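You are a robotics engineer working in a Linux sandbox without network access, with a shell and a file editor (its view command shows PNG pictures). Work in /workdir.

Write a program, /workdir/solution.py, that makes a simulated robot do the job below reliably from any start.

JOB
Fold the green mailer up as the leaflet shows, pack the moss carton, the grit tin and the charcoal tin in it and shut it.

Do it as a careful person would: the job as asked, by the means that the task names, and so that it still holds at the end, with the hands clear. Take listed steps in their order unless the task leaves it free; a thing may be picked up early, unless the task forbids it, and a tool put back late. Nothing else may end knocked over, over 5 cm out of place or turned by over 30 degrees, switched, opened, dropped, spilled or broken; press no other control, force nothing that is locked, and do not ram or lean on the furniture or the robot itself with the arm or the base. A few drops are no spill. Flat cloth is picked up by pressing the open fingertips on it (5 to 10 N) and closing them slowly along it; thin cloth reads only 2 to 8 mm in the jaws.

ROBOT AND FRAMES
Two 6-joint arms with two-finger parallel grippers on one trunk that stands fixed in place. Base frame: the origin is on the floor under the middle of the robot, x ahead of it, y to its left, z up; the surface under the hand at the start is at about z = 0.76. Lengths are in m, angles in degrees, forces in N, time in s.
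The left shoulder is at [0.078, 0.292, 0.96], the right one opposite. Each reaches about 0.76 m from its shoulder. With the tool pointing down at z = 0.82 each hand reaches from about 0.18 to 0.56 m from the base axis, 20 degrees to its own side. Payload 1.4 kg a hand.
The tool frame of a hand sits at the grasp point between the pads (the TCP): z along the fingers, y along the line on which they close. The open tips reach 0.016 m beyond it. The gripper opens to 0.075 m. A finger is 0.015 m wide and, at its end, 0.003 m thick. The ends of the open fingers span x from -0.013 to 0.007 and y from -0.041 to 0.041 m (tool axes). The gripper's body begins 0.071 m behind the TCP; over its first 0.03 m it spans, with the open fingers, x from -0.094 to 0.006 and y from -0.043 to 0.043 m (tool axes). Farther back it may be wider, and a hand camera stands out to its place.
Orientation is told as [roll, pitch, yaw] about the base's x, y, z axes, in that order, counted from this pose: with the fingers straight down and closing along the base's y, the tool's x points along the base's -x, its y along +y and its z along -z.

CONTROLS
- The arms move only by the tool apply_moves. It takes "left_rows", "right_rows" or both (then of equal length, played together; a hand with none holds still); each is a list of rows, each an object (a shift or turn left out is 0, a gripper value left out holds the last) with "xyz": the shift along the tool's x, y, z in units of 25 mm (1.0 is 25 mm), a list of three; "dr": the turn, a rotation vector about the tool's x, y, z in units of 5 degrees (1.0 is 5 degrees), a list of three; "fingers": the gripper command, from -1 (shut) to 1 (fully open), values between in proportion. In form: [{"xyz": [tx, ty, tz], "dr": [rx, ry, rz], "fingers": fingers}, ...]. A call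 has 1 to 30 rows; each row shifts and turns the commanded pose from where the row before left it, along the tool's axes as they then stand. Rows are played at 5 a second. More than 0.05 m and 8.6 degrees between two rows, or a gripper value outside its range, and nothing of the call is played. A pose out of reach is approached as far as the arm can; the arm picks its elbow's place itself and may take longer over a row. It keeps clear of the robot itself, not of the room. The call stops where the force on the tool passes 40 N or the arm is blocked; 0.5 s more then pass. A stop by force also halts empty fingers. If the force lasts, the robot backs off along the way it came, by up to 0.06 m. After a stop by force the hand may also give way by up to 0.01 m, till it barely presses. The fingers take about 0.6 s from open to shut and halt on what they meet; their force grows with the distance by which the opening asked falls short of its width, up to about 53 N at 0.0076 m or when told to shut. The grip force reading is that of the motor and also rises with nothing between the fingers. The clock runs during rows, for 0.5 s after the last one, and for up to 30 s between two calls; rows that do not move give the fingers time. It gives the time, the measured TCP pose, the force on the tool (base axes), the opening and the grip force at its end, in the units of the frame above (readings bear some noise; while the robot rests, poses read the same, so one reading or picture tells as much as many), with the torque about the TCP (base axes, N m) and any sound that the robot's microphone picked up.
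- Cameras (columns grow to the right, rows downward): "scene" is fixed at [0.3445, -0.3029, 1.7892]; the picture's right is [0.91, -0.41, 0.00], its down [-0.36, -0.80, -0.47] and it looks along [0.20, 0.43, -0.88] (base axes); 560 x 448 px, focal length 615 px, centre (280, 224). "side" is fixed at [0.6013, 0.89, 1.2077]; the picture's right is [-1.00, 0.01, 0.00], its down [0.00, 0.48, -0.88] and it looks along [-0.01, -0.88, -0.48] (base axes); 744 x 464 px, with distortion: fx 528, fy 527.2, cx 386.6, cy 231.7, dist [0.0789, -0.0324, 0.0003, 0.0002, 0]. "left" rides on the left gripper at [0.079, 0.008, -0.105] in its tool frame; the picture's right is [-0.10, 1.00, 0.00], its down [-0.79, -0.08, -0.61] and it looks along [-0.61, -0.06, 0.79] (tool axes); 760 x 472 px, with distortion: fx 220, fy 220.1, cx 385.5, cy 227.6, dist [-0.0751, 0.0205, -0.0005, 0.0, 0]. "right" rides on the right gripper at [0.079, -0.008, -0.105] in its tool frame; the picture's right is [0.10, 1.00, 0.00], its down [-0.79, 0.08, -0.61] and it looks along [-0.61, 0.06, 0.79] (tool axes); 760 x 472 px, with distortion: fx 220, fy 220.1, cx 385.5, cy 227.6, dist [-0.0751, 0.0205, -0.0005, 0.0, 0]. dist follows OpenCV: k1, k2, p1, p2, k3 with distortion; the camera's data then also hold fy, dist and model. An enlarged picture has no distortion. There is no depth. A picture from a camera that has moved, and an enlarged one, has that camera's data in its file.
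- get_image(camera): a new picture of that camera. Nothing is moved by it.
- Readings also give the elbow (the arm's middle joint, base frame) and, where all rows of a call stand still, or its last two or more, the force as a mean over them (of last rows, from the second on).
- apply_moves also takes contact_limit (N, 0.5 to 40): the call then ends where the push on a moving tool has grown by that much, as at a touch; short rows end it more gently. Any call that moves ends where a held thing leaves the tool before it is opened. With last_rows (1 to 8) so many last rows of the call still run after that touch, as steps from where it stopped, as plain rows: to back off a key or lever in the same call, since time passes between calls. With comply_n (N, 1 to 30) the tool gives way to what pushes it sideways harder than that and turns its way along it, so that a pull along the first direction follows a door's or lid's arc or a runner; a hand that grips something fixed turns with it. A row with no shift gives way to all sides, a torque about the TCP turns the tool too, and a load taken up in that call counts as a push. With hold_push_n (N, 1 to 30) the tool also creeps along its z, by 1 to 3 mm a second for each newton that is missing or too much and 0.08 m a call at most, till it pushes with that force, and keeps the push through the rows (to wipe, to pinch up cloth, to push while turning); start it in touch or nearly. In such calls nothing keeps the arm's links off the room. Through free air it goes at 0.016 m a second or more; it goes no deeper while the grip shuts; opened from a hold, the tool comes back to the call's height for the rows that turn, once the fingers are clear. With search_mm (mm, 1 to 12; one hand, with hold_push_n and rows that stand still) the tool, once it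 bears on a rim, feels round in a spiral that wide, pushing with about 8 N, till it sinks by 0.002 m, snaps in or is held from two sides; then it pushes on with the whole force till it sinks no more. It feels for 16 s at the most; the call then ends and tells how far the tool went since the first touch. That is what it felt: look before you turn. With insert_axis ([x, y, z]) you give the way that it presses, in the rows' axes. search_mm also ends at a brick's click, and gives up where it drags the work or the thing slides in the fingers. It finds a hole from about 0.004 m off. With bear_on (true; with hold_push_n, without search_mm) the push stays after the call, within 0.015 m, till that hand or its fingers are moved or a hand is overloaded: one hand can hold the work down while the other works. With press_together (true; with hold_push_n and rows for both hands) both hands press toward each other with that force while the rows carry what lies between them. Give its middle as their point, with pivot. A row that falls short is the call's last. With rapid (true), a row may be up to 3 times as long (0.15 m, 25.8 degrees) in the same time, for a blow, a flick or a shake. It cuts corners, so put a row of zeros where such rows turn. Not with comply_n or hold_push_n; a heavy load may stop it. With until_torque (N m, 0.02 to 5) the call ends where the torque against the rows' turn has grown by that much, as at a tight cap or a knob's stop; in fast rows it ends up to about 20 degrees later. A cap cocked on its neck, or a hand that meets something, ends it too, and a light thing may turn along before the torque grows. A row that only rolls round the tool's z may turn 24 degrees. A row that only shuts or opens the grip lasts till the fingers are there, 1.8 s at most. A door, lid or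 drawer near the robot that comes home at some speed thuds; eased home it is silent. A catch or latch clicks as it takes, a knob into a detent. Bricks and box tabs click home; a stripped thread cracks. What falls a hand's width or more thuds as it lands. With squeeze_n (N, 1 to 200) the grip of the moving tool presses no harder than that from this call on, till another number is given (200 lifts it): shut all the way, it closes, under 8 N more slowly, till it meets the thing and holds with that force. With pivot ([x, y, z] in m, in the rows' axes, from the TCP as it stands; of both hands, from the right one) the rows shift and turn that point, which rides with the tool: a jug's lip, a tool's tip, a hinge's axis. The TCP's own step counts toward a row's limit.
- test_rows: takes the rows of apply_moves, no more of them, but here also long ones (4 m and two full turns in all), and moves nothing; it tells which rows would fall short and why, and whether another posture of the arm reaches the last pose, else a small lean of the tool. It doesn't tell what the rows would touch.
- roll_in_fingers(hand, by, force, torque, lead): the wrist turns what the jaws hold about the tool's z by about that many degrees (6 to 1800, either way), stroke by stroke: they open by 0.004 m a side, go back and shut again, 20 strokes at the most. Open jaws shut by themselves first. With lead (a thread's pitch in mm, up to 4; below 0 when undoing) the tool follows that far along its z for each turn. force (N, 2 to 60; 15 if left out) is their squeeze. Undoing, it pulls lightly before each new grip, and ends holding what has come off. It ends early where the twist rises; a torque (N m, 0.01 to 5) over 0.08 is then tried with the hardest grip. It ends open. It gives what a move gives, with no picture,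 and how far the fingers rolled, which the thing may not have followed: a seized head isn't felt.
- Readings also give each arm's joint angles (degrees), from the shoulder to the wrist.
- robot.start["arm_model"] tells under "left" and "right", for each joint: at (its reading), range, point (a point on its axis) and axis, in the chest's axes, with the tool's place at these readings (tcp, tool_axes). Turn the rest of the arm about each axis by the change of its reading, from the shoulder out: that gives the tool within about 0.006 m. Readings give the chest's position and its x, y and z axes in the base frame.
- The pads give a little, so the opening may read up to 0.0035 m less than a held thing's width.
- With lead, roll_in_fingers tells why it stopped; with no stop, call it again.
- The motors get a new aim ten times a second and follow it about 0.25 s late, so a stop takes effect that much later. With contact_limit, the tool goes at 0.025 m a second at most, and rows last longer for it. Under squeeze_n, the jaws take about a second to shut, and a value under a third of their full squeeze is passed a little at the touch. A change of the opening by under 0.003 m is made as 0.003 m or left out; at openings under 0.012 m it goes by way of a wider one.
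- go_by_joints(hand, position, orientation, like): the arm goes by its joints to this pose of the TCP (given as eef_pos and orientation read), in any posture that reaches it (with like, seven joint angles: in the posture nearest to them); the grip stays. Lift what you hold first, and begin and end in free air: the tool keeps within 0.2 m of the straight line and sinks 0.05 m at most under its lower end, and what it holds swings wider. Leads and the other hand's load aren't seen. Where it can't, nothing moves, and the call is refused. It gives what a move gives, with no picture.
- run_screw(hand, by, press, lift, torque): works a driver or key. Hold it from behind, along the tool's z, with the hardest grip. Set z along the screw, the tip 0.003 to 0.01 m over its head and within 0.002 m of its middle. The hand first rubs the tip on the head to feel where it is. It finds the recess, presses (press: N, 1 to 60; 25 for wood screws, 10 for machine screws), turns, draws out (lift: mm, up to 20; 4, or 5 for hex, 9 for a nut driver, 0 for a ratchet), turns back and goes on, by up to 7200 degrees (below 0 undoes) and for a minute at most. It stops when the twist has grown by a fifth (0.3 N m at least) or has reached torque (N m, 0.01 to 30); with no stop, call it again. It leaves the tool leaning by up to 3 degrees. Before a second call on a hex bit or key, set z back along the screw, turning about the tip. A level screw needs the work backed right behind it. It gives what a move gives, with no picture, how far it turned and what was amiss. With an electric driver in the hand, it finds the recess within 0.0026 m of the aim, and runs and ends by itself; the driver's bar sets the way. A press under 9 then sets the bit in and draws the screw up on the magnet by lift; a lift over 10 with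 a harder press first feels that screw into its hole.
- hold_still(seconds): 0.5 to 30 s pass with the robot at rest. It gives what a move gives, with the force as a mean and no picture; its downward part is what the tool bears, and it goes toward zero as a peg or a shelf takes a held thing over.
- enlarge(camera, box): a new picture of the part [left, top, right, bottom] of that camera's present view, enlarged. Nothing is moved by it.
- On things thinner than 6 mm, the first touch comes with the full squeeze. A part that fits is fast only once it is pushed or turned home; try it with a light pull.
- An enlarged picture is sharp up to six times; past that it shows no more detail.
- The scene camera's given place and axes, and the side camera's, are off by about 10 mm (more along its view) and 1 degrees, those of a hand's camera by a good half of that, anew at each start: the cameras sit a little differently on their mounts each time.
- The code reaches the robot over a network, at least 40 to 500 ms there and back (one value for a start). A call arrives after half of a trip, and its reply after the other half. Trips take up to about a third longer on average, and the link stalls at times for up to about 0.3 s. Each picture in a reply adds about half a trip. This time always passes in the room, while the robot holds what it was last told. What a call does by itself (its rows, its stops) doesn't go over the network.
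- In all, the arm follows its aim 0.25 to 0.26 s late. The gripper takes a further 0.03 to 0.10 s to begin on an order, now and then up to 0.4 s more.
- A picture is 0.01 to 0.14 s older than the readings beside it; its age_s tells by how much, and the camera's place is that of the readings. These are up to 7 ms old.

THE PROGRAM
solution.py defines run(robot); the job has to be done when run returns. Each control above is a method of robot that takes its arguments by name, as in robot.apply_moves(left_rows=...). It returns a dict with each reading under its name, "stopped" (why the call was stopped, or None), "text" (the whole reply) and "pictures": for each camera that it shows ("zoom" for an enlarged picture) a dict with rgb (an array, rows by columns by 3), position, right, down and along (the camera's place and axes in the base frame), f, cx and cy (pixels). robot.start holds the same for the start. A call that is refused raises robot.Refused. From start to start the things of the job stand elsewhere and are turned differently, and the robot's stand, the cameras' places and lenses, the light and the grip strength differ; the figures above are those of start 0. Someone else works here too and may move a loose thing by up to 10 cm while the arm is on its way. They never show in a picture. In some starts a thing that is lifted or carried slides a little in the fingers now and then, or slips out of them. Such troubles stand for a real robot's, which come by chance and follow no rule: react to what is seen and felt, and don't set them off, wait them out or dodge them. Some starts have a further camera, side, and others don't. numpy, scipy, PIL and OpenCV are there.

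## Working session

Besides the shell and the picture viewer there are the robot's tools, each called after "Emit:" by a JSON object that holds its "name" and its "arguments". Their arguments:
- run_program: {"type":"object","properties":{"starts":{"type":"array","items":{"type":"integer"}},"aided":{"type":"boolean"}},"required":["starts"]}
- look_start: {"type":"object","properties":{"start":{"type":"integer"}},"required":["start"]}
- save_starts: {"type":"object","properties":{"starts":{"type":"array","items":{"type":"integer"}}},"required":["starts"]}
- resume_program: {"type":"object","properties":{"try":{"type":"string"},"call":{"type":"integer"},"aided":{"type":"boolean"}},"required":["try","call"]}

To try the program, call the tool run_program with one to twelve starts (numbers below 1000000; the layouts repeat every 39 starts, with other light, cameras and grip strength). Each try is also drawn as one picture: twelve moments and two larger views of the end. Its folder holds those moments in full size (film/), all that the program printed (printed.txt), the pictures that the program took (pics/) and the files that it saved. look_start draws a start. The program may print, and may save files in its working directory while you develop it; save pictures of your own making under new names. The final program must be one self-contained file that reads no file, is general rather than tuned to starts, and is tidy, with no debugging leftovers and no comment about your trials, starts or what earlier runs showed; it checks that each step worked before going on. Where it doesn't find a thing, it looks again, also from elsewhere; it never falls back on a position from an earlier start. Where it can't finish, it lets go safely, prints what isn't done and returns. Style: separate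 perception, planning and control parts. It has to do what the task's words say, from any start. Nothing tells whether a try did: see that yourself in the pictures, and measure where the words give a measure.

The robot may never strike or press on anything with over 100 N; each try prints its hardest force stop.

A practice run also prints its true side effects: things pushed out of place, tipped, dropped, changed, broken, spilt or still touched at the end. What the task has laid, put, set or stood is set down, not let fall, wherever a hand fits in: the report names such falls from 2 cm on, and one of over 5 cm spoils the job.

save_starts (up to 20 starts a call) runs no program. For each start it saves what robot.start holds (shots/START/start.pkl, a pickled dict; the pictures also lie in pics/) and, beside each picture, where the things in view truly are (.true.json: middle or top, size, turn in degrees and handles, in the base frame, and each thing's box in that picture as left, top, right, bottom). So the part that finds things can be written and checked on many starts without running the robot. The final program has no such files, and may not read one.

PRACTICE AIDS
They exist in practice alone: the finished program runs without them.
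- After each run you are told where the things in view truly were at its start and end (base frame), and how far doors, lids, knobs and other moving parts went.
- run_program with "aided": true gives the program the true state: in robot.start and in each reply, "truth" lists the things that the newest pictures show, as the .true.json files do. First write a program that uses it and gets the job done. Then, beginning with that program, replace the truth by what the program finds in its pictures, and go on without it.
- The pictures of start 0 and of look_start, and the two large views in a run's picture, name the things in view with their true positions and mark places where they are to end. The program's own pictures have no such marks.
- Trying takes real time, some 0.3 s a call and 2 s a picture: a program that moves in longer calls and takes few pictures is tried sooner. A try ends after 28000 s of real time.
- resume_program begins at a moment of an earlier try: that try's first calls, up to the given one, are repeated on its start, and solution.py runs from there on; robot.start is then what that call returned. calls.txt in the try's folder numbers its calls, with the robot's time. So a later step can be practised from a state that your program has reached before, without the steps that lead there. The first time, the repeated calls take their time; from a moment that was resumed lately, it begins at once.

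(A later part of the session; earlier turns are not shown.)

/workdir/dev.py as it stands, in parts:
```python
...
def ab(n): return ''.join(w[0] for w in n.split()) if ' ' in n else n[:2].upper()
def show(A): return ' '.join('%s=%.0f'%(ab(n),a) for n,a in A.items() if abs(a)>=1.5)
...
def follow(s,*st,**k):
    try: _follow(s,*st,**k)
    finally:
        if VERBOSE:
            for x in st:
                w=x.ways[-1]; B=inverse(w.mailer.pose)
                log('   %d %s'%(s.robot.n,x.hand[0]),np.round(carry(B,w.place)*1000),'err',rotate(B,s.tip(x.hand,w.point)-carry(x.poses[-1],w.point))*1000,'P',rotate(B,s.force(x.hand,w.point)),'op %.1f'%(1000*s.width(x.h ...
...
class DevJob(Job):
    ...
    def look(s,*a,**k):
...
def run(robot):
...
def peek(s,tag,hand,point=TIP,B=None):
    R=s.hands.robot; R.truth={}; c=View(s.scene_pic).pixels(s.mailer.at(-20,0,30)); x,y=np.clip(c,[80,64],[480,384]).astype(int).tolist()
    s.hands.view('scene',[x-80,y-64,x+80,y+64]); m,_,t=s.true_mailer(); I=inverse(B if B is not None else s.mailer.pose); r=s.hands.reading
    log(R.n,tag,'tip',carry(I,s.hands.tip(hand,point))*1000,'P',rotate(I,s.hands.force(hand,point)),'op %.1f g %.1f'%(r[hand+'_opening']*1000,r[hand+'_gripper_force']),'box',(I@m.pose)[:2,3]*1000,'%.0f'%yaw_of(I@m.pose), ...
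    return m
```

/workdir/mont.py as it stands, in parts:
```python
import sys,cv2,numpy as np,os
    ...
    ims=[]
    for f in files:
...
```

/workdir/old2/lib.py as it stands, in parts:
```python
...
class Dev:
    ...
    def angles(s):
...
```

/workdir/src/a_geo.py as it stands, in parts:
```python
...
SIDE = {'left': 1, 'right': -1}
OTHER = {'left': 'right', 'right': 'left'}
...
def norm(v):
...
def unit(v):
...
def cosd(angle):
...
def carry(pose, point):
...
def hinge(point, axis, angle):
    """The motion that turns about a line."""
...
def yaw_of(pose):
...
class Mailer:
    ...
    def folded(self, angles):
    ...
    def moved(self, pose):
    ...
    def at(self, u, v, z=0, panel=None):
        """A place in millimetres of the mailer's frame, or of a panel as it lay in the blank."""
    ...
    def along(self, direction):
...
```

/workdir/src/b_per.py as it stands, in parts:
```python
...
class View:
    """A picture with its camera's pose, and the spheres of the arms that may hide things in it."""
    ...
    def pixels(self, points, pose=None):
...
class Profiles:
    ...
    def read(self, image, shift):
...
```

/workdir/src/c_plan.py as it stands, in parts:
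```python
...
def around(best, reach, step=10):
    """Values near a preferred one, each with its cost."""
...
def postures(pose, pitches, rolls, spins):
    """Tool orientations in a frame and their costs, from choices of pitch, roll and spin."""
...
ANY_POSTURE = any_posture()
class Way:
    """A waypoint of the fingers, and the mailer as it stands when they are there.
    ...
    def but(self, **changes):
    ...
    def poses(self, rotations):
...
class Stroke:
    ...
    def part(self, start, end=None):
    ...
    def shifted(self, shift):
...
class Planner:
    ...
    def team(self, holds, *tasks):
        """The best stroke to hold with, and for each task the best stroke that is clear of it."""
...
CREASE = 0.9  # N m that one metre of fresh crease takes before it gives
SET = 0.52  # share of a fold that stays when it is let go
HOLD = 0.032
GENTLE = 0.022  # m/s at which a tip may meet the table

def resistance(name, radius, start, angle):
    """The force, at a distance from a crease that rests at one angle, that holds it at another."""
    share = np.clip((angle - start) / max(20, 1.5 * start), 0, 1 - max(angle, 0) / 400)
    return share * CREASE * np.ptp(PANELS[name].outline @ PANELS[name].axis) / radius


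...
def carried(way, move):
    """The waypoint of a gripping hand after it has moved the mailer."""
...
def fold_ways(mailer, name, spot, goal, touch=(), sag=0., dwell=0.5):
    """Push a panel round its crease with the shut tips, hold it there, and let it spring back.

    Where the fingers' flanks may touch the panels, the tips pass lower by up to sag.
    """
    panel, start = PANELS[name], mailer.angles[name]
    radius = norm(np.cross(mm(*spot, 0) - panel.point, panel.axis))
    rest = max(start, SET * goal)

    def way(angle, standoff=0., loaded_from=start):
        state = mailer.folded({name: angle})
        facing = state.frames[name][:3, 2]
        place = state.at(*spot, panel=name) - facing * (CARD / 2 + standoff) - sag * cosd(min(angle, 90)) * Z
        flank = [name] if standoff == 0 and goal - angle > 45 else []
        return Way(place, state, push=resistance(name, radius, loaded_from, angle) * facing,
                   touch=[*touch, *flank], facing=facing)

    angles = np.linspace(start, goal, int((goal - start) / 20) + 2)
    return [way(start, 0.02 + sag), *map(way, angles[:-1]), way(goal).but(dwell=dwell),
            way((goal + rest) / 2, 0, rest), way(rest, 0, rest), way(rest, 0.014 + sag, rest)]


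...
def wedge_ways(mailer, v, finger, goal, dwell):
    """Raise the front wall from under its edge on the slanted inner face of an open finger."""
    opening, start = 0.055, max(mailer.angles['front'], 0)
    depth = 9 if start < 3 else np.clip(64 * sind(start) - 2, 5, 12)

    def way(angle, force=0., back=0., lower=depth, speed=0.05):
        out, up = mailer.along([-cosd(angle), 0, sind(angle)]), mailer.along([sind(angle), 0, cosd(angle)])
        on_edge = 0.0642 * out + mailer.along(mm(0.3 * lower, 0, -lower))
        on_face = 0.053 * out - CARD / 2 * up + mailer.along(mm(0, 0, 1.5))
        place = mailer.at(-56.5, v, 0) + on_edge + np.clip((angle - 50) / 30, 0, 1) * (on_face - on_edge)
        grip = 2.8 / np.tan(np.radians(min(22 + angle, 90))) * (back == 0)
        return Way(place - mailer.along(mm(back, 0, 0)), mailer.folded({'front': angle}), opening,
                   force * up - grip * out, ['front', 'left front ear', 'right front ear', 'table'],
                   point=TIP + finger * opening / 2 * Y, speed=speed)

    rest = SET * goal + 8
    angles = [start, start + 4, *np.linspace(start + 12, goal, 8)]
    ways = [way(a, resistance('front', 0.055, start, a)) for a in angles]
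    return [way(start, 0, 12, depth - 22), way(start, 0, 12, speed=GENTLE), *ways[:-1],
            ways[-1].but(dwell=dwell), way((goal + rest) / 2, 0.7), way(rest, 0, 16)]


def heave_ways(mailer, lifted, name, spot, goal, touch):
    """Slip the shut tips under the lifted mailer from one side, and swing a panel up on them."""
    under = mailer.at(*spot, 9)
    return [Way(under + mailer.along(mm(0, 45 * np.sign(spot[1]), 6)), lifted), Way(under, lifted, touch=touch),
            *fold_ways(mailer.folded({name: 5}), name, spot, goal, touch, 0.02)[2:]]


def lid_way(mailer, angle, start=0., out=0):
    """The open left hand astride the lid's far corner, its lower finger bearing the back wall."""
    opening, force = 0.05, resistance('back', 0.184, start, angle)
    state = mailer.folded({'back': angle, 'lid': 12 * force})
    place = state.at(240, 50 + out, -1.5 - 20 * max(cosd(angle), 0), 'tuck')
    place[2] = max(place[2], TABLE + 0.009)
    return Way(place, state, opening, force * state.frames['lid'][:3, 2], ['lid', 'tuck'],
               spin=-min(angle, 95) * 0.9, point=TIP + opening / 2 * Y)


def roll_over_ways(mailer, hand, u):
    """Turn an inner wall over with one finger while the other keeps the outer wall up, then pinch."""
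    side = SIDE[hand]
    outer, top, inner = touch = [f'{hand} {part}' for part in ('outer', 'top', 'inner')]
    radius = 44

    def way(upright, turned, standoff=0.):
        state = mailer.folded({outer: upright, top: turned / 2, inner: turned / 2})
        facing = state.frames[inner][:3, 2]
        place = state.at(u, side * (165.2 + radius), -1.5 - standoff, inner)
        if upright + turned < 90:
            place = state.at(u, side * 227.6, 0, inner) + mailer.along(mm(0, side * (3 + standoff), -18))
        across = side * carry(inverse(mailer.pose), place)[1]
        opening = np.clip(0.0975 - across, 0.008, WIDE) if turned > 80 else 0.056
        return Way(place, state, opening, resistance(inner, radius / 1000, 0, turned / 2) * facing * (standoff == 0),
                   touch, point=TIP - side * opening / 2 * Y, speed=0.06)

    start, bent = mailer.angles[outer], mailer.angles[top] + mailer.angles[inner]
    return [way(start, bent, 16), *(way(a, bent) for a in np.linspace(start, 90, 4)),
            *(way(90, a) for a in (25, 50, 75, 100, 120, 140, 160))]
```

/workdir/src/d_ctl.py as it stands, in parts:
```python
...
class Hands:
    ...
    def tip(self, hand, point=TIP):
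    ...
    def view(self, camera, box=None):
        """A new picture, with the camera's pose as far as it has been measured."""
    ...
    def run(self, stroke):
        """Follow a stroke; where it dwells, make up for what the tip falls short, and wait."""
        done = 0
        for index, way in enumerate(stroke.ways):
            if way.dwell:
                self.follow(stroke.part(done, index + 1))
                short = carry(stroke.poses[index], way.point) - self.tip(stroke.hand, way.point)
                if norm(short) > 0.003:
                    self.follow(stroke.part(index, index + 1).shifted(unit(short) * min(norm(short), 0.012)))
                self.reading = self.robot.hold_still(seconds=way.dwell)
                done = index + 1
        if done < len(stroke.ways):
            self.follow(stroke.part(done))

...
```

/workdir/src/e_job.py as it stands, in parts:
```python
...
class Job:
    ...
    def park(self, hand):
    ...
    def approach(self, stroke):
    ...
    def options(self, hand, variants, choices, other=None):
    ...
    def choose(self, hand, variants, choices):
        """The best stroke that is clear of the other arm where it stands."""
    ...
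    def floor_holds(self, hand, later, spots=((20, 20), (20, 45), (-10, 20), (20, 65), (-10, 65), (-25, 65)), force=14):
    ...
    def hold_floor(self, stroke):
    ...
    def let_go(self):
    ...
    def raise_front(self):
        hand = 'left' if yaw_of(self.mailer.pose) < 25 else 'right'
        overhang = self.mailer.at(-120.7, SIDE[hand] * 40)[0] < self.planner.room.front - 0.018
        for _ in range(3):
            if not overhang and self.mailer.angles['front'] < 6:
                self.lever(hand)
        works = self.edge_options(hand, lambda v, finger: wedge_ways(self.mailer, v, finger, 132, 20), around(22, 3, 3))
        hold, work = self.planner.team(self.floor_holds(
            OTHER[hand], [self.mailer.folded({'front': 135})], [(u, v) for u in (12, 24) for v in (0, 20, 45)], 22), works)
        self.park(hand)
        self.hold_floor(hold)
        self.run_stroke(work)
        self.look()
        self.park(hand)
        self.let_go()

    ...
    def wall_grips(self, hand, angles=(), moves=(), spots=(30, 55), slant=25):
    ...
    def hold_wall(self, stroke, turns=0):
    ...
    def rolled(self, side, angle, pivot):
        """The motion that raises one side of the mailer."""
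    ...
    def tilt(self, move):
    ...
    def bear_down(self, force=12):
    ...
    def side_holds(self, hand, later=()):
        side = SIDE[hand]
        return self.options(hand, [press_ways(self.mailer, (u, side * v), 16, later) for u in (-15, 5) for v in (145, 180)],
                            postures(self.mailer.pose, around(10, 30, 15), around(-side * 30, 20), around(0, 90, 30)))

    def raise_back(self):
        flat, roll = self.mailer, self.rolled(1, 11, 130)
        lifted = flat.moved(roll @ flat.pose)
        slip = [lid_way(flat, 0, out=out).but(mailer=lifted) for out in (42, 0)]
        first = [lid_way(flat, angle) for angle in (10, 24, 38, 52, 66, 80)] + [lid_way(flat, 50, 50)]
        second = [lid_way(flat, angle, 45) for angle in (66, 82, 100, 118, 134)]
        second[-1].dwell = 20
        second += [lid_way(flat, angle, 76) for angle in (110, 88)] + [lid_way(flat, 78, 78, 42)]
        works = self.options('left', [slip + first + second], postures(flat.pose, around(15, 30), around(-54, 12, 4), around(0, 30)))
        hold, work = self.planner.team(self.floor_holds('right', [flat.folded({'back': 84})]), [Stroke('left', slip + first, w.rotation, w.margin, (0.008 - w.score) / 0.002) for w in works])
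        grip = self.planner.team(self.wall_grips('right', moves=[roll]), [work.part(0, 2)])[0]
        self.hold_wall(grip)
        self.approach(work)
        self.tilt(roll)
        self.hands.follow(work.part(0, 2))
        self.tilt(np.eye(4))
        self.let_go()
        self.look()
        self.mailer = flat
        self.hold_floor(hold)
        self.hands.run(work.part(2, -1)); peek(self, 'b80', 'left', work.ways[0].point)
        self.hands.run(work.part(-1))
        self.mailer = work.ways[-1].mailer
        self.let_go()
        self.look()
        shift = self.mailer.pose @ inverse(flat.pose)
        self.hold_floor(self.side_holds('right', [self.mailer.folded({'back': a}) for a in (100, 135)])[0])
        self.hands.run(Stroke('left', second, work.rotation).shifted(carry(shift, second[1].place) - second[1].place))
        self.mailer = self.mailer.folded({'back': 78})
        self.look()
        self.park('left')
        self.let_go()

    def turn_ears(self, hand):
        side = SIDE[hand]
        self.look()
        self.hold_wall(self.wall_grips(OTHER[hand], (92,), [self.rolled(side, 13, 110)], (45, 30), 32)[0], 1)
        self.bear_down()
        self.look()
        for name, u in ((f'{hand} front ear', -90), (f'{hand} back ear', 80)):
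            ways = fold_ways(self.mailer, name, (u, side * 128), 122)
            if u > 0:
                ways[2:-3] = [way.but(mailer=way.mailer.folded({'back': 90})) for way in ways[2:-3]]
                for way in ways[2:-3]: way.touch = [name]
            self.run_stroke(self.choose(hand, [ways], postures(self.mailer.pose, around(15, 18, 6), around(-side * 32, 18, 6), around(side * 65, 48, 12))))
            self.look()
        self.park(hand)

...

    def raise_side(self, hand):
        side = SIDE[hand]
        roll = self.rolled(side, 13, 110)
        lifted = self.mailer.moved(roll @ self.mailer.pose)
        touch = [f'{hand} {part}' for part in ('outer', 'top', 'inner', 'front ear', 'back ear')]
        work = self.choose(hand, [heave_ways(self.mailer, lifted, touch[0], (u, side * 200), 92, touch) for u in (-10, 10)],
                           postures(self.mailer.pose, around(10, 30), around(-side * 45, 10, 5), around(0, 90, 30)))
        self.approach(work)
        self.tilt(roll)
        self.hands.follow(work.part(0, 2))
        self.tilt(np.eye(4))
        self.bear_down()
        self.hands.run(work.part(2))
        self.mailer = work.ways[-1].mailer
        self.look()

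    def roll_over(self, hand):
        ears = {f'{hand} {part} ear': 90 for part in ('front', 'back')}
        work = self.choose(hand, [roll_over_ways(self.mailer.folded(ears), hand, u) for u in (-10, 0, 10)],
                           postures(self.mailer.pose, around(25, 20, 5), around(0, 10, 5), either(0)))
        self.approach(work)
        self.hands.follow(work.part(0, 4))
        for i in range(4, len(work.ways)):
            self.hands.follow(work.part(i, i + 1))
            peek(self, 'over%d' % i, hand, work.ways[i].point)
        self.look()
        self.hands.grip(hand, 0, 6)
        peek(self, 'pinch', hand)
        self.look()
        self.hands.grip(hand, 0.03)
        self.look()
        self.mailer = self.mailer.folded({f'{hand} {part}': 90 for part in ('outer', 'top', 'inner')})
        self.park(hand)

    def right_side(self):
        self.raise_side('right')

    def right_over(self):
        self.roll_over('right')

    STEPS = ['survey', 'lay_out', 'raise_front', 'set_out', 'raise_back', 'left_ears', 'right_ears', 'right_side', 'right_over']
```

```bash
cd /workdir && export OMP_NUM_THREADS=1 && python3 - <<'E'
p='src/c_plan.py'; s=open(p).read()
old=s[s.index("def heave_ways"):s.index("def lid_way")]
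new='''def heave_ways(mailer, lifted, hand, u):
    """Slip the shut tips under the lifted side of the mailer, and swing its outer wall up on them."""
    side = SIDE[hand]
    touch = [f'{hand} {part}' for part in ('outer', 'top', 'inner', 'front ear', 'back ear')]

    def way(v, z, angle, force):
        state = mailer.folded({touch[0]: angle})
        return Way(mailer.at(u, side * v, z), state, push=force * state.frames[touch[0]][:3, 2], touch=touch)

    return [way(245, 15, 0, 0).but(mailer=lifted), way(200, 9, 0, 0).but(mailer=lifted),
            way(186, 18, 30, 1), way(168, 34, 40, 1.3), way(146, 50, 50, 1.6), way(122, 56, 66, 2),
            way(106, 56, 82, 2), way(95, 56, 92, 2).but(dwell=2), way(115, 56, 72, 0.7), way(145, 52, 50, 0),
            way(175, 55, 48, 0)]


'''
s=s.replace(old,new)
open(p,'w').write(s)
p='src/e_job.py'; s=open(p).read()
old=s[s.index("    def raise_side"):s.index("    def roll_over")]
new='''    def turn_wall(self, angle):
        """Turn the front wall in the hand that grips it."""
        way = self.hold_way
        move = hinge(way.mailer.at(-56.5, 0, 1.5), way.mailer.along(Y), angle - way.mailer.angles['front'])
        self.hold_way = carried(way, move).but(mailer=way.mailer.folded({'front': angle}))
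        self.mailer = self.mailer.folded({'front': angle})
        self.tilt(np.eye(4))

    def raise_side(self, hand):
        side = SIDE[hand]
        self.turn_wall(73)
        self.look()
        roll = self.rolled(side, 13, 110)
        lifted = self.mailer.moved(roll @ self.mailer.pose)
        work = self.choose(hand, [heave_ways(self.mailer, lifted, hand, u) for u in (0, -10, 10)],
                           postures(self.mailer.pose, around(10, 30), around(-side * 50, 10, 5), around(0, 30, 15)))
        self.approach(work)
        self.tilt(roll)
        self.hands.follow(work.part(0, 2))
        peek(self, 'in', hand)
        self.tilt(np.eye(4))
        self.bear_down()
        peek(self, 'level', hand)
        for i in range(2, len(work.ways)):
            self.hands.run(work.part(i, i + 1))
            peek(self, 'heave%d' % i, hand)
        self.mailer = work.ways[-1].mailer
        self.turn_wall(90)
        self.bear_down()
        self.look()

'''
s=s.replace(old,new)
s=s.replace("self.wall_grips(OTHER[hand], (92,)","self.wall_grips(OTHER[hand], (82,)")
open(p,'w').write(s)
p='dev.py'; s=open(p).read()
s=s.replace("c=View(s.scene_pic).pixels(s.mailer.at(-20,0,30)); x,y=np.clip(c,[80,64],[480,384]).astype(int).tolist()\n    s.hands.view('scene',[x-80,y-64,x+80,y+64])","c=View(s.scene_pic).pixels(s.mailer.at(0,SIDE[hand]*80,30)); x,y=np.clip(c,[70,56],[490,392]).astype(int).tolist()\n    s.hands.view('scene',[x-70,y-56,x+70,y+56]); s.hands.view(hand)")
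s=s.replace("'%.0f'%yaw_of(I@m.pose),show(m.angles))","'%.0f'%yaw_of(I@m.pose),show({n:a for n,a in m.angles.items() if ab(n) not in _ and not n.startswith(OTHER[hand])}))")
open(p,'w').write(s)
E
python3 fake.py 22 -v 3 | grep -A18 -E '^right_side'; ./mk right_over 034_start22 right_ears -q
```

```text
right_side
     r [   0. -200.    9.] [20, 55, -15] m 7.2
right_over
     r [ -10. -186.   83.] [20, 5, 0] m 6.1
22 [410.  75.] 329s survey 99/0s lay_out 21/1s raise_front 4/3s set_out 19/0s raise_back 2/2s left_ears 2/2s right_ears 2/2s right_side 7/1s right_over 6/2s
runs/034_start22/ck_right_ears_162.pkl
```

Emit:
{"name": "resume_program", "arguments": {"try": "034_start22", "call": 162, "aided": true}}

```text
start 22: the program ran to its end; ended at 408 s after 91 calls; force stops 0; side effects: refill front is still touched; picture: runs/035_start22/film.png
truly, at the start (base frame, m): green mailer middle [0.377, 0.072, 0.721], turned -94.0 degrees; moss carton middle [0.384, -0.323, 0.736], turned 15.0 degrees; green mailer inside top [0.381, 0.072, 0.723], turned -94.0 degrees; grit tin middle [0.359, -0.245, 0.735], turned 23.0 degrees; charcoal tin middle [0.409, -0.401, 0.736], turned 22.0 degrees; green mailer right front ear middle [0.281, -0.036, 0.721], turned to -0.0 degrees (shut 90.0, open 0.0); green mailer front wall middle [0.288, 0.079, 0.721], turned to 0.0 degrees (shut 90.0, open 0.0); goods tray middle [0.384, -0.323, 0.725], turned 18.0 degrees; green mailer right outer wall middle [0.368, -0.054, 0.721], turned to -0.0 degrees (shut 90.0, open 0.0); green mailer right wall top middle [0.365, -0.089, 0.721], turned to 0.0 degrees (shut 90.0, open 0.0); green mailer right inner wall middle [0.362, -0.124, 0.721], turned to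 0.0 degrees (shut 90.0, open 0.0); green mailer right back ear middle [0.456, -0.049, 0.721], turned to 0.0 degrees (shut 90.0, open 0.0); green mailer left front ear middle [0.298, 0.193, 0.721], turned to -0.0 degrees (shut 90.0, open 0.0); green mailer back wall middle [0.466, 0.065, 0.721], turned to -0.0 degrees (shut 90.0, open 0.0); green mailer left outer wall middle [0.386, 0.198, 0.721], turned to -0.0 degrees (shut 90.0, open 0.0); green mailer left wall top middle [0.389, 0.234, 0.721], turned to 0.0 degrees (shut 90.0, open 0.0)
truly, at the end (base frame, m): green mailer middle [0.411, 0.069, 0.723], turned -80.0 degrees; moss carton middle [0.384, -0.323, 0.736], turned 15.0 degrees; green mailer inside top [0.415, 0.069, 0.724], turned -80.0 degrees; grit tin middle [0.359, -0.245, 0.735], turned 23.0 degrees; charcoal tin middle [0.409, -0.401, 0.736], turned 22.0 degrees; green mailer right inner wall middle [0.431, -0.04, 0.799], turned to 63.0 degrees (shut 90.0, open 0.0); green mailer right wall top middle [0.435, -0.065, 0.777], turned to 30.7 degrees (shut 90.0, open 0.0); green mailer front wall middle [0.355, 0.059, 0.755], turned to 88.3 degrees (shut 90.0, open 0.0); green mailer left front ear middle [0.359, 0.162, 0.754], turned to 64.7 degrees (shut 90.0, open 0.0); green mailer right front ear middle [0.396, -0.027, 0.756], turned to 85.0 degrees (shut 90.0, open 0.0); green mailer right outer wall middle [0.431, -0.044, 0.749], turned to 49.3 degrees (shut 90.0, open 0.0); green mailer right back ear middle [0.476, -0.021, 0.762], turned to 67.4 degrees (shut 90.0, open 0.0); green mailer left outer wall middle [0.389, 0.193, 0.722], turned to 0.7 degrees (shut 90.0, open 0.0); green mailer left back ear middle [0.442, 0.177, 0.759],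 turned to 63.1 degrees (shut 90.0, open 0.0); green mailer right lid wing middle [0.535, -0.016, 0.833], turned to 1.0 degrees (shut 90.0, open 0.0); green mailer left wall top middle [0.383, 0.228, 0.722], turned to 0.9 degrees (shut 90.0, open 0.0)
truly, parts that move: green mailer right front ear turns from 90 (shut) to 0 (open) degrees: -0 at the start, -0 to 119.9 on the way, 85 at the end; green mailer front wall turns from 90 (shut) to 0 (open) degrees: 0 at the start, 0 to 91.7 on the way, 88.3 at the end; green mailer right outer wall turns from 90 (shut) to 0 (open) degrees: -0 at the start, -0 to 90.4 on the way, 49.3 at the end; green mailer right wall top turns from 90 (shut) to 0 (open) degrees: 0 at the start, 0 to 60.6 on the way, 30.7 at the end; green mailer right inner wall turns from 90 (shut) to 0 (open) degrees: 0 at the start, 0 to 111.5 on the way, 63 at the end; green mailer right back ear turns from 90 (shut) to 0 (open) degrees: 0 at the start, -0.9 to 120 on the way, 67.4 at the end; green mailer left front ear turns from 90 (shut) to 0 (open) degrees: -0 at the start, -0 to 121.1 on the way, 64.7 at the end; green mailer back wall turns from 90 (shut) to 0 (open) degrees: -0 at the start, -0 to 77.5 on the way, 65.6 at the end
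```

```bash
cd /workdir && ./pr 035
```

```text
runs/035_start22
== right_side 162 337s
166 339s LOOK [413. 78.] 11 tilt 0 FR=73 BA=70 lfe=65 lbe=63 rfe=64 rbe=66 ?TU,ro,rt,ri,rw
171 in tip [ -1.1 -200.1 7.5] P [ 0.7 0.3 -0.1] op 0.0 g 39.8 box [0.6 2.9] 0 FR=73 BA=69 rfe=64 rbe=66
175 level tip [ -1.7 -200.1 7.2] P [0.5 0.1 0.2] op 0.0 g 39.9 box [3.7 3.4] 0 FR=72 BA=69 rfe=64 rbe=66 ro=9 rt=5 ri=5
178 heave2 tip [ 1.5 -188.8 19. ] P [0.2 1.8 0. ] op 0.0 g 40.5 box [3.7 3.4] 0 FR=72 BA=69 rfe=64 rbe=66 ro=14 rt=9 ri=9
181 heave3 tip [ 1.9 -169.7 37. ] P [0.2 1.9 0.2] op 0.0 g 39.8 box [3.7 3.4] 0 FR=72 rfe=64 rbe=66 ro=23 rt=12 ri=12
184 heave4 tip [ 2.7 -145.7 54.9] P [ 0.2 1.8 -0. ] op 0.0 g 39.9 box [3.7 3.4] 0 FR=72 rfe=70 rbe=67 ro=46 rt=4 ri=3
187 heave5 tip [ 1.6 -121.5 63.8] P [ 0.7 3.1 -1.4] op 0.0 g 39.7 box [3.7 3.4] 0 FR=72 rfe=80 rbe=78 ro=65 rt=2
190 heave6 tip [ 1.6 -101.6 69.9] P [ 0.6 2.2 -2.1] op 0.0 g 40.5 box [3.7 3.4] 0 FR=72 rfe=86 rbe=86 ro=82 rt=2
195 heave7 tip [ 1.9 -91.9 63.9] P [ 0.3 1.4 -1.8] op 0.0 g 40.2 box [3.7 3.4] 0 FR=72 BA=66 rfe=90 rbe=90 ro=90
198 heave8 tip [ -0.3 -109.9 62.2] P [ 0. -0.8 0.2] op 0.0 g 39.2 box [3.7 3.4] 0 FR=72 rfe=84 rbe=83 ro=75
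201 heave9 tip [ 0.2 -142.7 55. ] P [ 0.1 -1. 0.8] op 0.0 g 40.2 box [4.7 3.2] 0 FR=72 rfe=72 rbe=68 ro=49
204 heave10 tip [ -0.1 -172.6 57.8] P [ 0. -1.3 1.3] op 0.0 g 39.5 box [4.7 3.2] 0 FR=72 rfe=70 rbe=66 ro=47
209 378s LOOK [416. 80.] 11 tilt 0 FR=89 BA=66 lfe=65 lbe=63 rfe=84 rbe=66 ro=40 ?LI,TU,li,lw,rw
== right_over 209 378s
214 over4 tip [-11.2 -95.6 118.3] P [ 0.6 1. -1.2] op 56.5 g 0.0 box [0. 0.] 0 FR=89 rfe=89 rbe=88 ro=88 rt=4 ri=4
217 over5 tip [-11.4 -76.6 115.2] P [ 0.8 2.3 -2.2] op 56.3 g 0.0 box [0. 0.] 0 FR=89 rfe=90 rbe=91 ro=90 rt=13 ri=11
220 over6 tip [-11.4 -59.7 104.2] P [ 0.3 1.9 -2. ] op 56.5 g 0.1 box [0. 0.] 0 FR=89 rfe=90 rbe=93 ro=90 rt=34 ri=14
223 over7 tip [-11.2 -48.7 87.4] P [ 1.1 1.8 -4.5] op 56.5 g 0.1 box [0. 0.] 0 FR=89 rfe=90 rbe=97 ro=90 rt=56 ri=15
226 over8 tip [-10.4 -46.7 68.4] P [ 1.6 1.5 -6. ] op 53.5 g 0.0 box [0. 0.] 0 FR=89 BA=66 rfe=90 rbe=98 ro=90 rt=61 ri=37
229 over9 tip [ -9.2 -50.4 56.4] P [ 1.6 1. -5.9] op 50.5 g 0.6 box [0. 0.] 0 FR=89 BA=65 rfe=90 rbe=96 ro=90 rt=52 ri=64
232 over10 tip [ -6.1 -57.4 47.9] P [ 1.9 0.7 -6.7] op 41.0 g 0.5 box [0. 0.] 0 FR=89 BA=65 rfe=89 rbe=90 ro=88 rt=44 ri=86
235 over11 tip [ -4.8 -67.9 45.3] P [ 4. 1.9 -11.4] op 30.0 g 22.3 box [0. 0.] 0 FR=89 BA=65 rfe=89 rbe=89 ro=89 rt=35 ri=106
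238 399s LOOK [416. 80.] 11 tilt 0 FR=89 BA=65 lfe=65 lbe=63 rfe=89 rbe=89 ro=89 rt=34 ri=107 ?LI,TU,lt,li,lw
241 pinch tip [ -4. -82.2 43.2] P [ 4.4 1.3 -12.6] op 27.5 g 52.3 box [0. 0.] 0 FR=89 BA=65 rfe=90 rbe=89 ro=89 rt=31 ri=111
244 402s LOOK [417. 80.] 11 tilt 0 FR=89 BA=66 lfe=65 lbe=63 rfe=90 rbe=89 ro=89 rt=31 ri=112 ?LI,TU,lt,li,lw
248 405s LOOK [417. 80.] 11 tilt 0 FR=89 BA=66 lfe=65 lbe=63 rfe=89 rbe=89 ro=89 rt=31 ri=109 ?LI,TU,lt,li,lw
 TXT 249 stopped in row 5 (right hand): the held thing left the tool; the commanded pose is now the measured one
FAILED Bump('stopped in row 5 (right hand): the held thing left the tool; the commanded pose is now the measured one') ['right_over', 'roll_over', 'park', 'go', 'travel', 'play']
253 408s LOOK [418. 75.] 10 tilt 1 FR=88 BA=66 lfe=65 lbe=63 rfe=85 rbe=67 ro=49 rt=31 ri=63 ?BA,LI,TU,li,lw
```

```bash
cd /workdir && ls runs/035_start22/pics/*.png | sed 's/.*\///' | tr '\n' ' '
```

```text
203_zoom.png 204_left.png 205_right.png 209_zoom.png 210_right.png 214_zoom.png 215_right.png 217_zoom.png 218_right.png 220_zoom.png 221_right.png 223_zoom.png 224_right.png 226_zoom.png 227_right.png 229_zoom.png 230_right.png 234_zoom.png 235_right.png 237_zoom.png 238_right.png 240_zoom.png 241_right.png 244_zoom.png 245_right.png 248_zoom.png 249_left.png 250_right.png 254_zoom.png 255_right.png 257_zoom.png 258_right.png 260_zoom.png 261_right.png 264_zoom.png 265_right.png 267_zoom.png 268_right.png 270_zoom.png 271_right.png 273_zoom.png 274_right.png 276_zoom.png 277_right.png 278_zoom.png 279_left.png 280_right.png 282_zoom.png 283_right.png 284_zoom.png 285_left.png 286_right.png 288_zoom.png 289_left.png 290_right.png 292_zoom.png 293_left.png 294_right.png 295_zoom.png 
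```

```bash
cd /workdir/runs/035_start22/pics && python3 ../../../mont.py ../../../v/a.png 3 520 248_zoom.png 260_zoom.png 278_zoom.png 265_right.png 280_right.png 279_left.png
```

```text
(no output)
```

View /workdir/v/a.png

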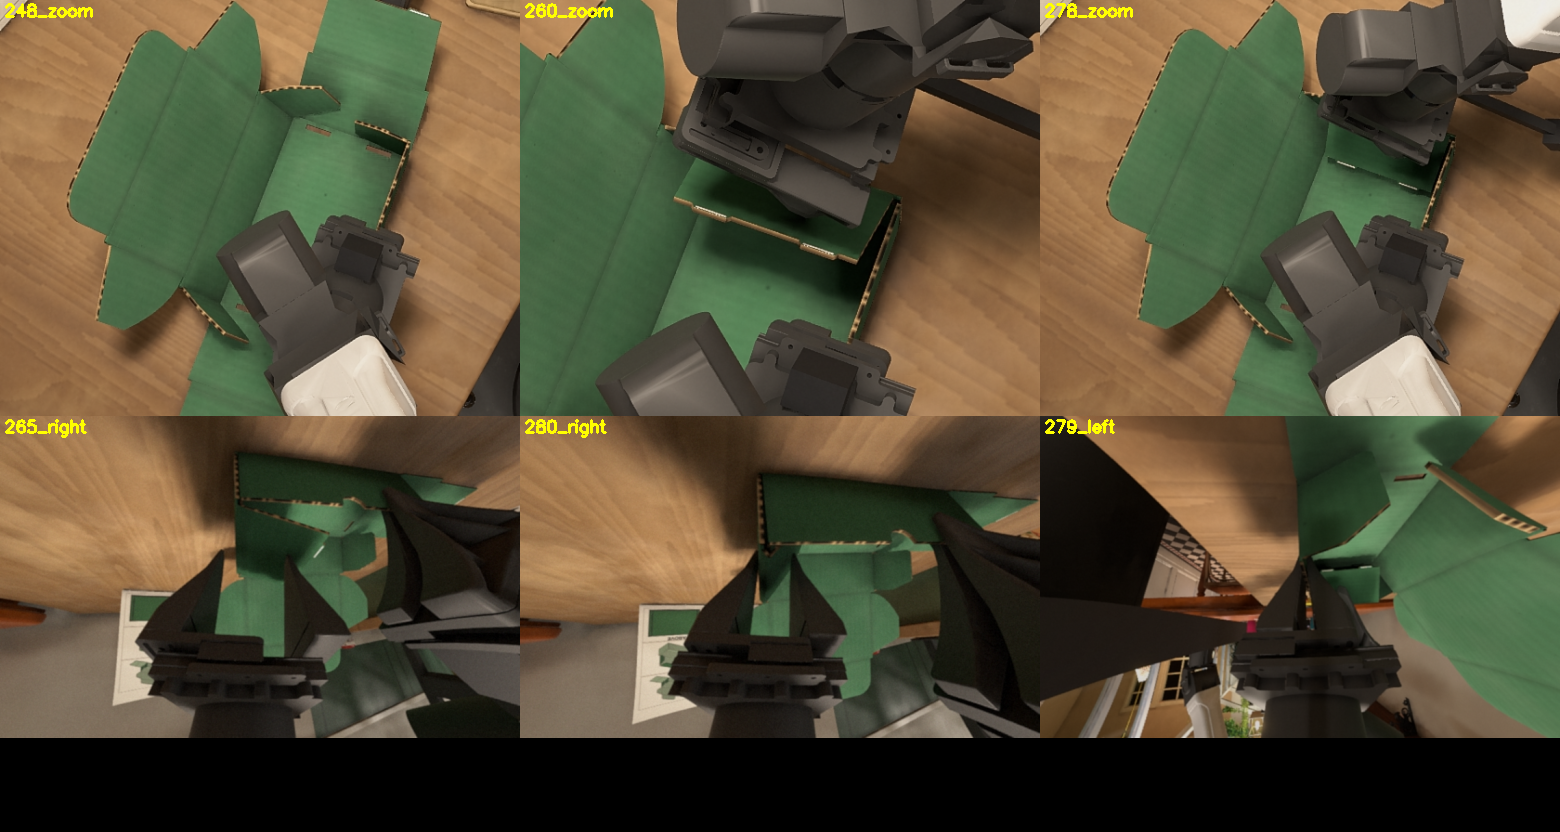

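```bash
cd /workdir && export OMP_NUM_THREADS=1
python3 - <<'E'
p='src/c_plan.py'; s=open(p).read()
s=s.replace("SET = 0.52  # share of a fold that stays when it is let go\n","")
s=s.replace('''def resistance(name''','''def springs_to(peak):
    """The angle at which a crease comes to rest after it was bent to another."""
    return 0.62 * peak - 9


def resistance(name''')
s=s.replace("rest = max(start, SET * goal)","rest = max(start, springs_to(goal))").replace("rest = SET * goal + 8","rest = springs_to(goal)")
s=s.replace('''def roll_over_ways''','''def overbend_ways(mailer, peak):
    """Bring the lid forward from behind, slide down it to the back wall, and press that far over."""
    start, rest = mailer.angles['back'], springs_to(peak)

    def way(radius, angle, loaded_from=start, standoff=0., speed=0.08):
        force = resistance('back', radius / 1000, loaded_from, angle) * (1.3 if angle < 140 else 2.2)
        state = mailer.folded({'back': angle, 'lid': min(0.08 * force * max(radius - 65, 0), 152 - angle)})
        panel = 'lid' if radius > 65 else 'back'
        facing = state.frames[panel][:3, 2]
        place = state.at(56.5 + radius, 62, -1.5 - standoff - 18 * max(cosd(angle), 0), panel)
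        return Way(place, state, 0, force * facing, ['back', 'lid', 'tuck', 'left wing'] * (standoff == 0), facing, speed=speed)

    rising = [way(182, angle) for angle in np.linspace(start, max(start + 10, 100), 4)]
    return [way(182, start, standoff=22), *rising, way(165, 118), way(135, 130), way(100, 138),
            way(70, 145), way(54, 152, speed=0.04), way(54, peak, speed=0.03).but(dwell=4),
            way(54, 135, rest), way(54, 110, rest), way(54, rest, rest), way(54, rest, rest, 25)]


def roll_over_ways''')
open(p,'w').write(s)

p='src/d_ctl.py'; s=open(p).read()
old=s[s.index("                short = carry(stroke.poses[index]"):s.index("                self.reading = self.robot.hold_still")]
new='''                shift = np.zeros(3)
                for _ in range(3):
                    short = carry(stroke.poses[index], way.point) - self.tip(stroke.hand, way.point)
                    if norm(short) < 0.003 or norm(shift) > 0.018:
                        break
                    shift += unit(short) * min(norm(short), 0.012)
                    self.follow(stroke.part(index, index + 1).shifted(shift))
'''
s=s.replace(old,new)
open(p,'w').write(s)

p='src/e_job.py'; s=open(p).read()
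s=s.replace("wedge_ways(self.mailer, v, finger, 132, 20)","wedge_ways(self.mailer, v, finger, 132, 1)")
old=s[s.index("    def raise_back"):s.index("    def turn_ears")]
new='''    def raise_back(self):
        flat, roll = self.mailer, self.rolled(1, 11, 130)
        lifted = flat.moved(roll @ flat.pose)
        ways = [lid_way(flat, 0, out=out).but(mailer=lifted) for out in (42, 0)]
        ways += [lid_way(flat, angle) for angle in (10, 24, 38, 52, 66, 82)]
        ways += [lid_way(flat, 46, 46, out) for out in (0, 45)]
        works = self.options('left', [ways], postures(flat.pose, around(15, 30), around(-54, 12, 4), around(0, 30)))
        hold, work = self.planner.team(self.floor_holds('right', [flat.folded({'back': 84})]), works)
        grip = self.planner.team(self.wall_grips('right', moves=[roll]), [work.part(0, 2)])[0]
        self.hold_wall(grip)
        self.approach(work)
        self.tilt(roll)
        self.hands.follow(work.part(0, 2))
        self.tilt(np.eye(4))
        self.let_go()
        self.mailer = flat
        self.hold_floor(hold)
        self.hands.run(work.part(2))
        self.mailer = work.ways[-1].mailer
        self.let_go()
        self.look()

    def overbend(self):
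        later = [self.mailer.folded({'back': a}) for a in (100, 130, 155)] + [self.mailer.folded({'front': a}) for a in (110, 140, 165)]
        self.hold_floor(self.side_holds('right', later)[0])
        flat_hand = postures(self.mailer.pose, around(0, 20), around(-50, 15, 5), around(0, 30, 15))
        work = self.choose('left', [overbend_ways(self.mailer, 165)], flat_hand)
        self.approach(work)
        self.hands.run(work.part(0, 8)); peek(self, 'b138', 'left')
        self.hands.run(work.part(8, 11)); peek(self, 'bpeak', 'left')
        self.hands.run(work.part(11))
        self.mailer = work.ways[-1].mailer
        self.look()
        work = self.choose('left', [fold_ways(self.mailer, 'front', (-110, v), 165, sag=0.012, dwell=2) for v in (25, -25)], ANY_POSTURE)
        self.approach(work)
        self.hands.run(work.part(0, -3)); peek(self, 'fpeak', 'left')
        self.hands.run(work.part(-3))
        self.mailer = work.ways[-1].mailer
        self.look()
        self.park('left')
        self.let_go()

'''
s=s.replace(old,new).replace("'raise_back', ","'raise_back', 'overbend', ").replace("for v in (145, 180)]","for v in (150, 180)]")
s=s.replace("self.wall_grips(OTHER[hand], (82,)","self.wall_grips(OTHER[hand], (84,)")
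s=s.replace("        self.hands.grip(hand, 0.03)\n","        self.hands.grip(hand, 0.04)\n")
open(p,'w').write(s)
E
python3 fake.py 22,9 -v 3 | sed -n '/^raise_back/,/^[0-9]/p'
```

```text
raise_back
     r [-62. -30.  37.] [0, 25, 90] m 20.1
     l [240.  50.   9.] [15, -58, -20] m 1.8
         best [22, -68, -12]: 1:leaf=2 0:left wing/f=3 1:left wing=4 1:table=6 0:table=6 0:leaf=7
     r [ 20. -45.   8.] [40, 5, -14] m 9.0
overbend
     r [ -15. -150.    8.] [10, 30, 0] m 4.9
  ! right best [40, 30, -30]: 9:right top/f=6 8:right top/f=6 7:right top/f=6 2:right top/f=6 3:right top/f=6 6:right top/f=6
  ! right best [-20, 40, 90]: 9:right inner/f=2 2:right inner/f=2 6:right inner/f=2 7:right inner/f=2 5:right inner/f=2 8:right inner/f=2
  ! left best [10, -60, 30]: 13:left wing=-8 10:left top=-4 10:left inner=-4 10:table=-4 6:left wing=-3 7:left wing=-2
22 [410.  75.] 128s survey 99/0s lay_out 21/1s raise_front 4/3s set_out 18/0s raise_back 2/1s overbend FAILED the left hand cannot get at the mailer @['overbend', 'choose', 'options']
raise_back
     r [-62. -30.  37.] [0, 25, 90] m 20.1
     l [240.  50.   9.] [15, -50, -10] m 4.7
     r [ 20. -45.   8.] [40, 5, -14] m 9.0
overbend
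     r [ -15. -150.    8.] [10, 30, 0] m 4.9
  ! right best [40, 30, -30]: 9:right top/f=6 8:right top/f=6 7:right top/f=6 2:right top/f=6 3:right top/f=6 6:right top/f=6
  ! right best [40, 20, 0]: 9:right inner/f=2 6:right inner/f=2 7:right inner/f=2 2:right inner/f=2 8:right inner/f=2 5:right inner/f=2
  ! left best [10, -60, 30]: 13:left wing=-8 10:left top=-4 10:left inner=-4 10:table=-4 6:left wing=-3 7:left wing=-2
9 [410. 105.] 113s survey 99/0s lay_out 21/1s raise_front 10/2s set_out 18/0s raise_back 5/1s overbend FAILED the left hand cannot get at the mailer @['overbend', 'choose', 'options']
```

```bash
cd /workdir && export OMP_NUM_THREADS=1 && python3 - <<'E'
p='src/c_plan.py'; s=open(p).read()
s=s.replace("""        return Way(place, state, 0, force * facing, ['back', 'lid', 'tuck', 'left wing'] * (standoff == 0), facing, speed=speed)
""","""        if standoff:
            return Way(place, state, facing=facing)
        state = state.folded({'back': angle + 12 * (radius < 65 and angle < 120)})
        return Way(place, state, 0, force * facing, ['back', 'lid', 'tuck', 'left wing'], facing, speed=speed)
""")
s=s.replace("way(54, rest, rest, 25)]","way(54, rest, rest, 30)]")
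open(p,'w').write(s)
p='src/e_job.py'; s=open(p).read()
s=s.replace("around(0, 20), around(-50, 15, 5), around(0, 30, 15))\n        work = self.choose('left', [overbend","around(-5, 15, 5), around(-42, 15, 5), around(0, 30, 10))\n        work = self.choose('left', [overbend")
open(p,'w').write(s)
E
python3 fake.py 22,9 -v 3 | sed -n '/^overbend/,/^[0-9]/p'
```

```text
overbend
     r [ -15. -150.    8.] [10, 30, 0] m 4.9
     l [193.  62. 123.] [10, -52, -10] m 3.9
     l [-66.  25.  52.] [13, 8, -103] m 1.0
         best [13, 8, -103]: 6:front/f=1 4:front/f=1 7:front/f=1 5:front/f=1 6:lid=5 6:tuck=7
left_ears
     r [-54. -45.  37.] [0, 47, 90] m 1.8
         best [0, 47, 90]: 3:right front ear/f=2 2:right front ear/f=2 4:right front ear/f=2 1:tuck=3 2:tuck=4 1:lid=4
     l [-61. 128.  35.] [9, -32, 65] m 1.8
         best [9, -32, 65]: 8:left front ear/f=2 7:left front ear/f=2 9:left front ear/f=2 6:left front ear/f=2 8:left wing=8 7:left wing=12
     l [ 57. 128.  25.] [15, -44, 65] m 1.8
         best [15, -44, 65]: 9:left back ear/f=2 0:bench=3 8:left wing=4 8:left front ear/f=4 9:left inner=5 7:left inner=5
right_ears
     l [-60.  45.  37.] [0, -47, -90] m 1.6
         best [0, -47, -90]: 4:left front ear/f=2 3:left front ear/f=2 2:left front ear/f=2 2:tuck=5 1:left front ear/f=6 1:tuck=8
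     r [ -61. -128.   35.] [15, 32, -65] m 1.7
         best [15, 32, -65]: 8:right front ear/f=2 7:right front ear/f=2 9:right front ear/f=2 6:right front ear/f=2 0:tray=11 1:tray=13
     r [  57. -128.   25.] [15, 32, -77] m 1.9
         best [15, 32, -77]: 9:right back ear/f=2 8:right wing=2 8:right front ear/f=3 7:right front ear/f=4 9:right wing=4 0:right wing=5
right_side
     r [   0. -200.    9.] [20, 50, -30] m 7.0
right_over
     r [   0. -186.   83.] [40, 10, 0] m 6.2
22 [410.  75.] 314s survey 99/0s lay_out 21/1s raise_front 4/3s set_out 18/0s raise_back 2/1s overbend 1/17s left_ears 2/2s right_ears 2/2s right_side 7/1s right_over 6/0s
overbend
     r [ -15. -150.    8.] [10, 30, 0] m 4.9
     l [193.  62. 123.] [10, -52, 0] m 5.2
     l [-66.  25.  52.] [15, -3, -102] m 0.8
         best [15, -3, -102]: 6:front/f=1 5:front/f=1 4:front/f=1 7:front/f=1 6:tuck=2 5:tuck=9
left_ears
     r [-54. -45.  37.] [0, 47, 90] m 1.3
         best [0, 47, 90]: 4:tray=1 4:right front ear/f=2 3:right front ear/f=2 2:right front ear/f=2 1:tuck=3 2:tuck=4
     l [-61. 128.  35.] [9, -32, 65] m 1.8
         best [9, -32, 65]: 8:left front ear/f=2 7:left front ear/f=2 9:left front ear/f=2 6:left front ear/f=2 8:left wing=7 0:left front ear/f=13
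     l [ 57. 128.  25.] [15, -32, 77] m 1.9
         best [15, -32, 77]: 9:left back ear/f=2 8:left front ear/f=3 8:left wing=4 7:left front ear/f=4 9:left wing=4 0:left wing=5
right_ears
     l [-60.  45.  37.] [0, -47, -90] m 1.6
         best [0, -47, -90]: 2:left front ear/f=2 3:left front ear/f=2 4:left front ear/f=2 2:tuck=4 1:left front ear/f=6 1:tuck=7
     r [ -61. -128.   35.] [15, 32, -65] m 1.7
         best [15, 32, -65]: 8:right front ear/f=2 7:right front ear/f=2 9:right front ear/f=2 6:right front ear/f=2 0:tray=11 1:tray=13
     r [  57. -128.   25.] [15, 44, -65] m 1.8
         best [15, 44, -65]: 9:right back ear/f=2 8:right wing=4 8:right front ear/f=4 9:right inner=5 7:right inner=5 6:right inner=5
right_side
     r [   0. -200.    9.] [20, 40, -30] m -1.2
         best [25, 52, -37]: 7:right wing=-1 5:right inner=-1 8:right inner=1 1:tray=2 0:tray=3 7:right wing/f=3
right_over
     r [   0. -186.   83.] [40, 10, 0] m 6.2
9 [410. 105.] 297s survey 99/0s lay_out 21/1s raise_front 10/2s set_out 18/0s raise_back 5/1s overbend 1/20s left_ears 1/2s right_ears 2/2s right_side -1/0s right_over 6/1s
```

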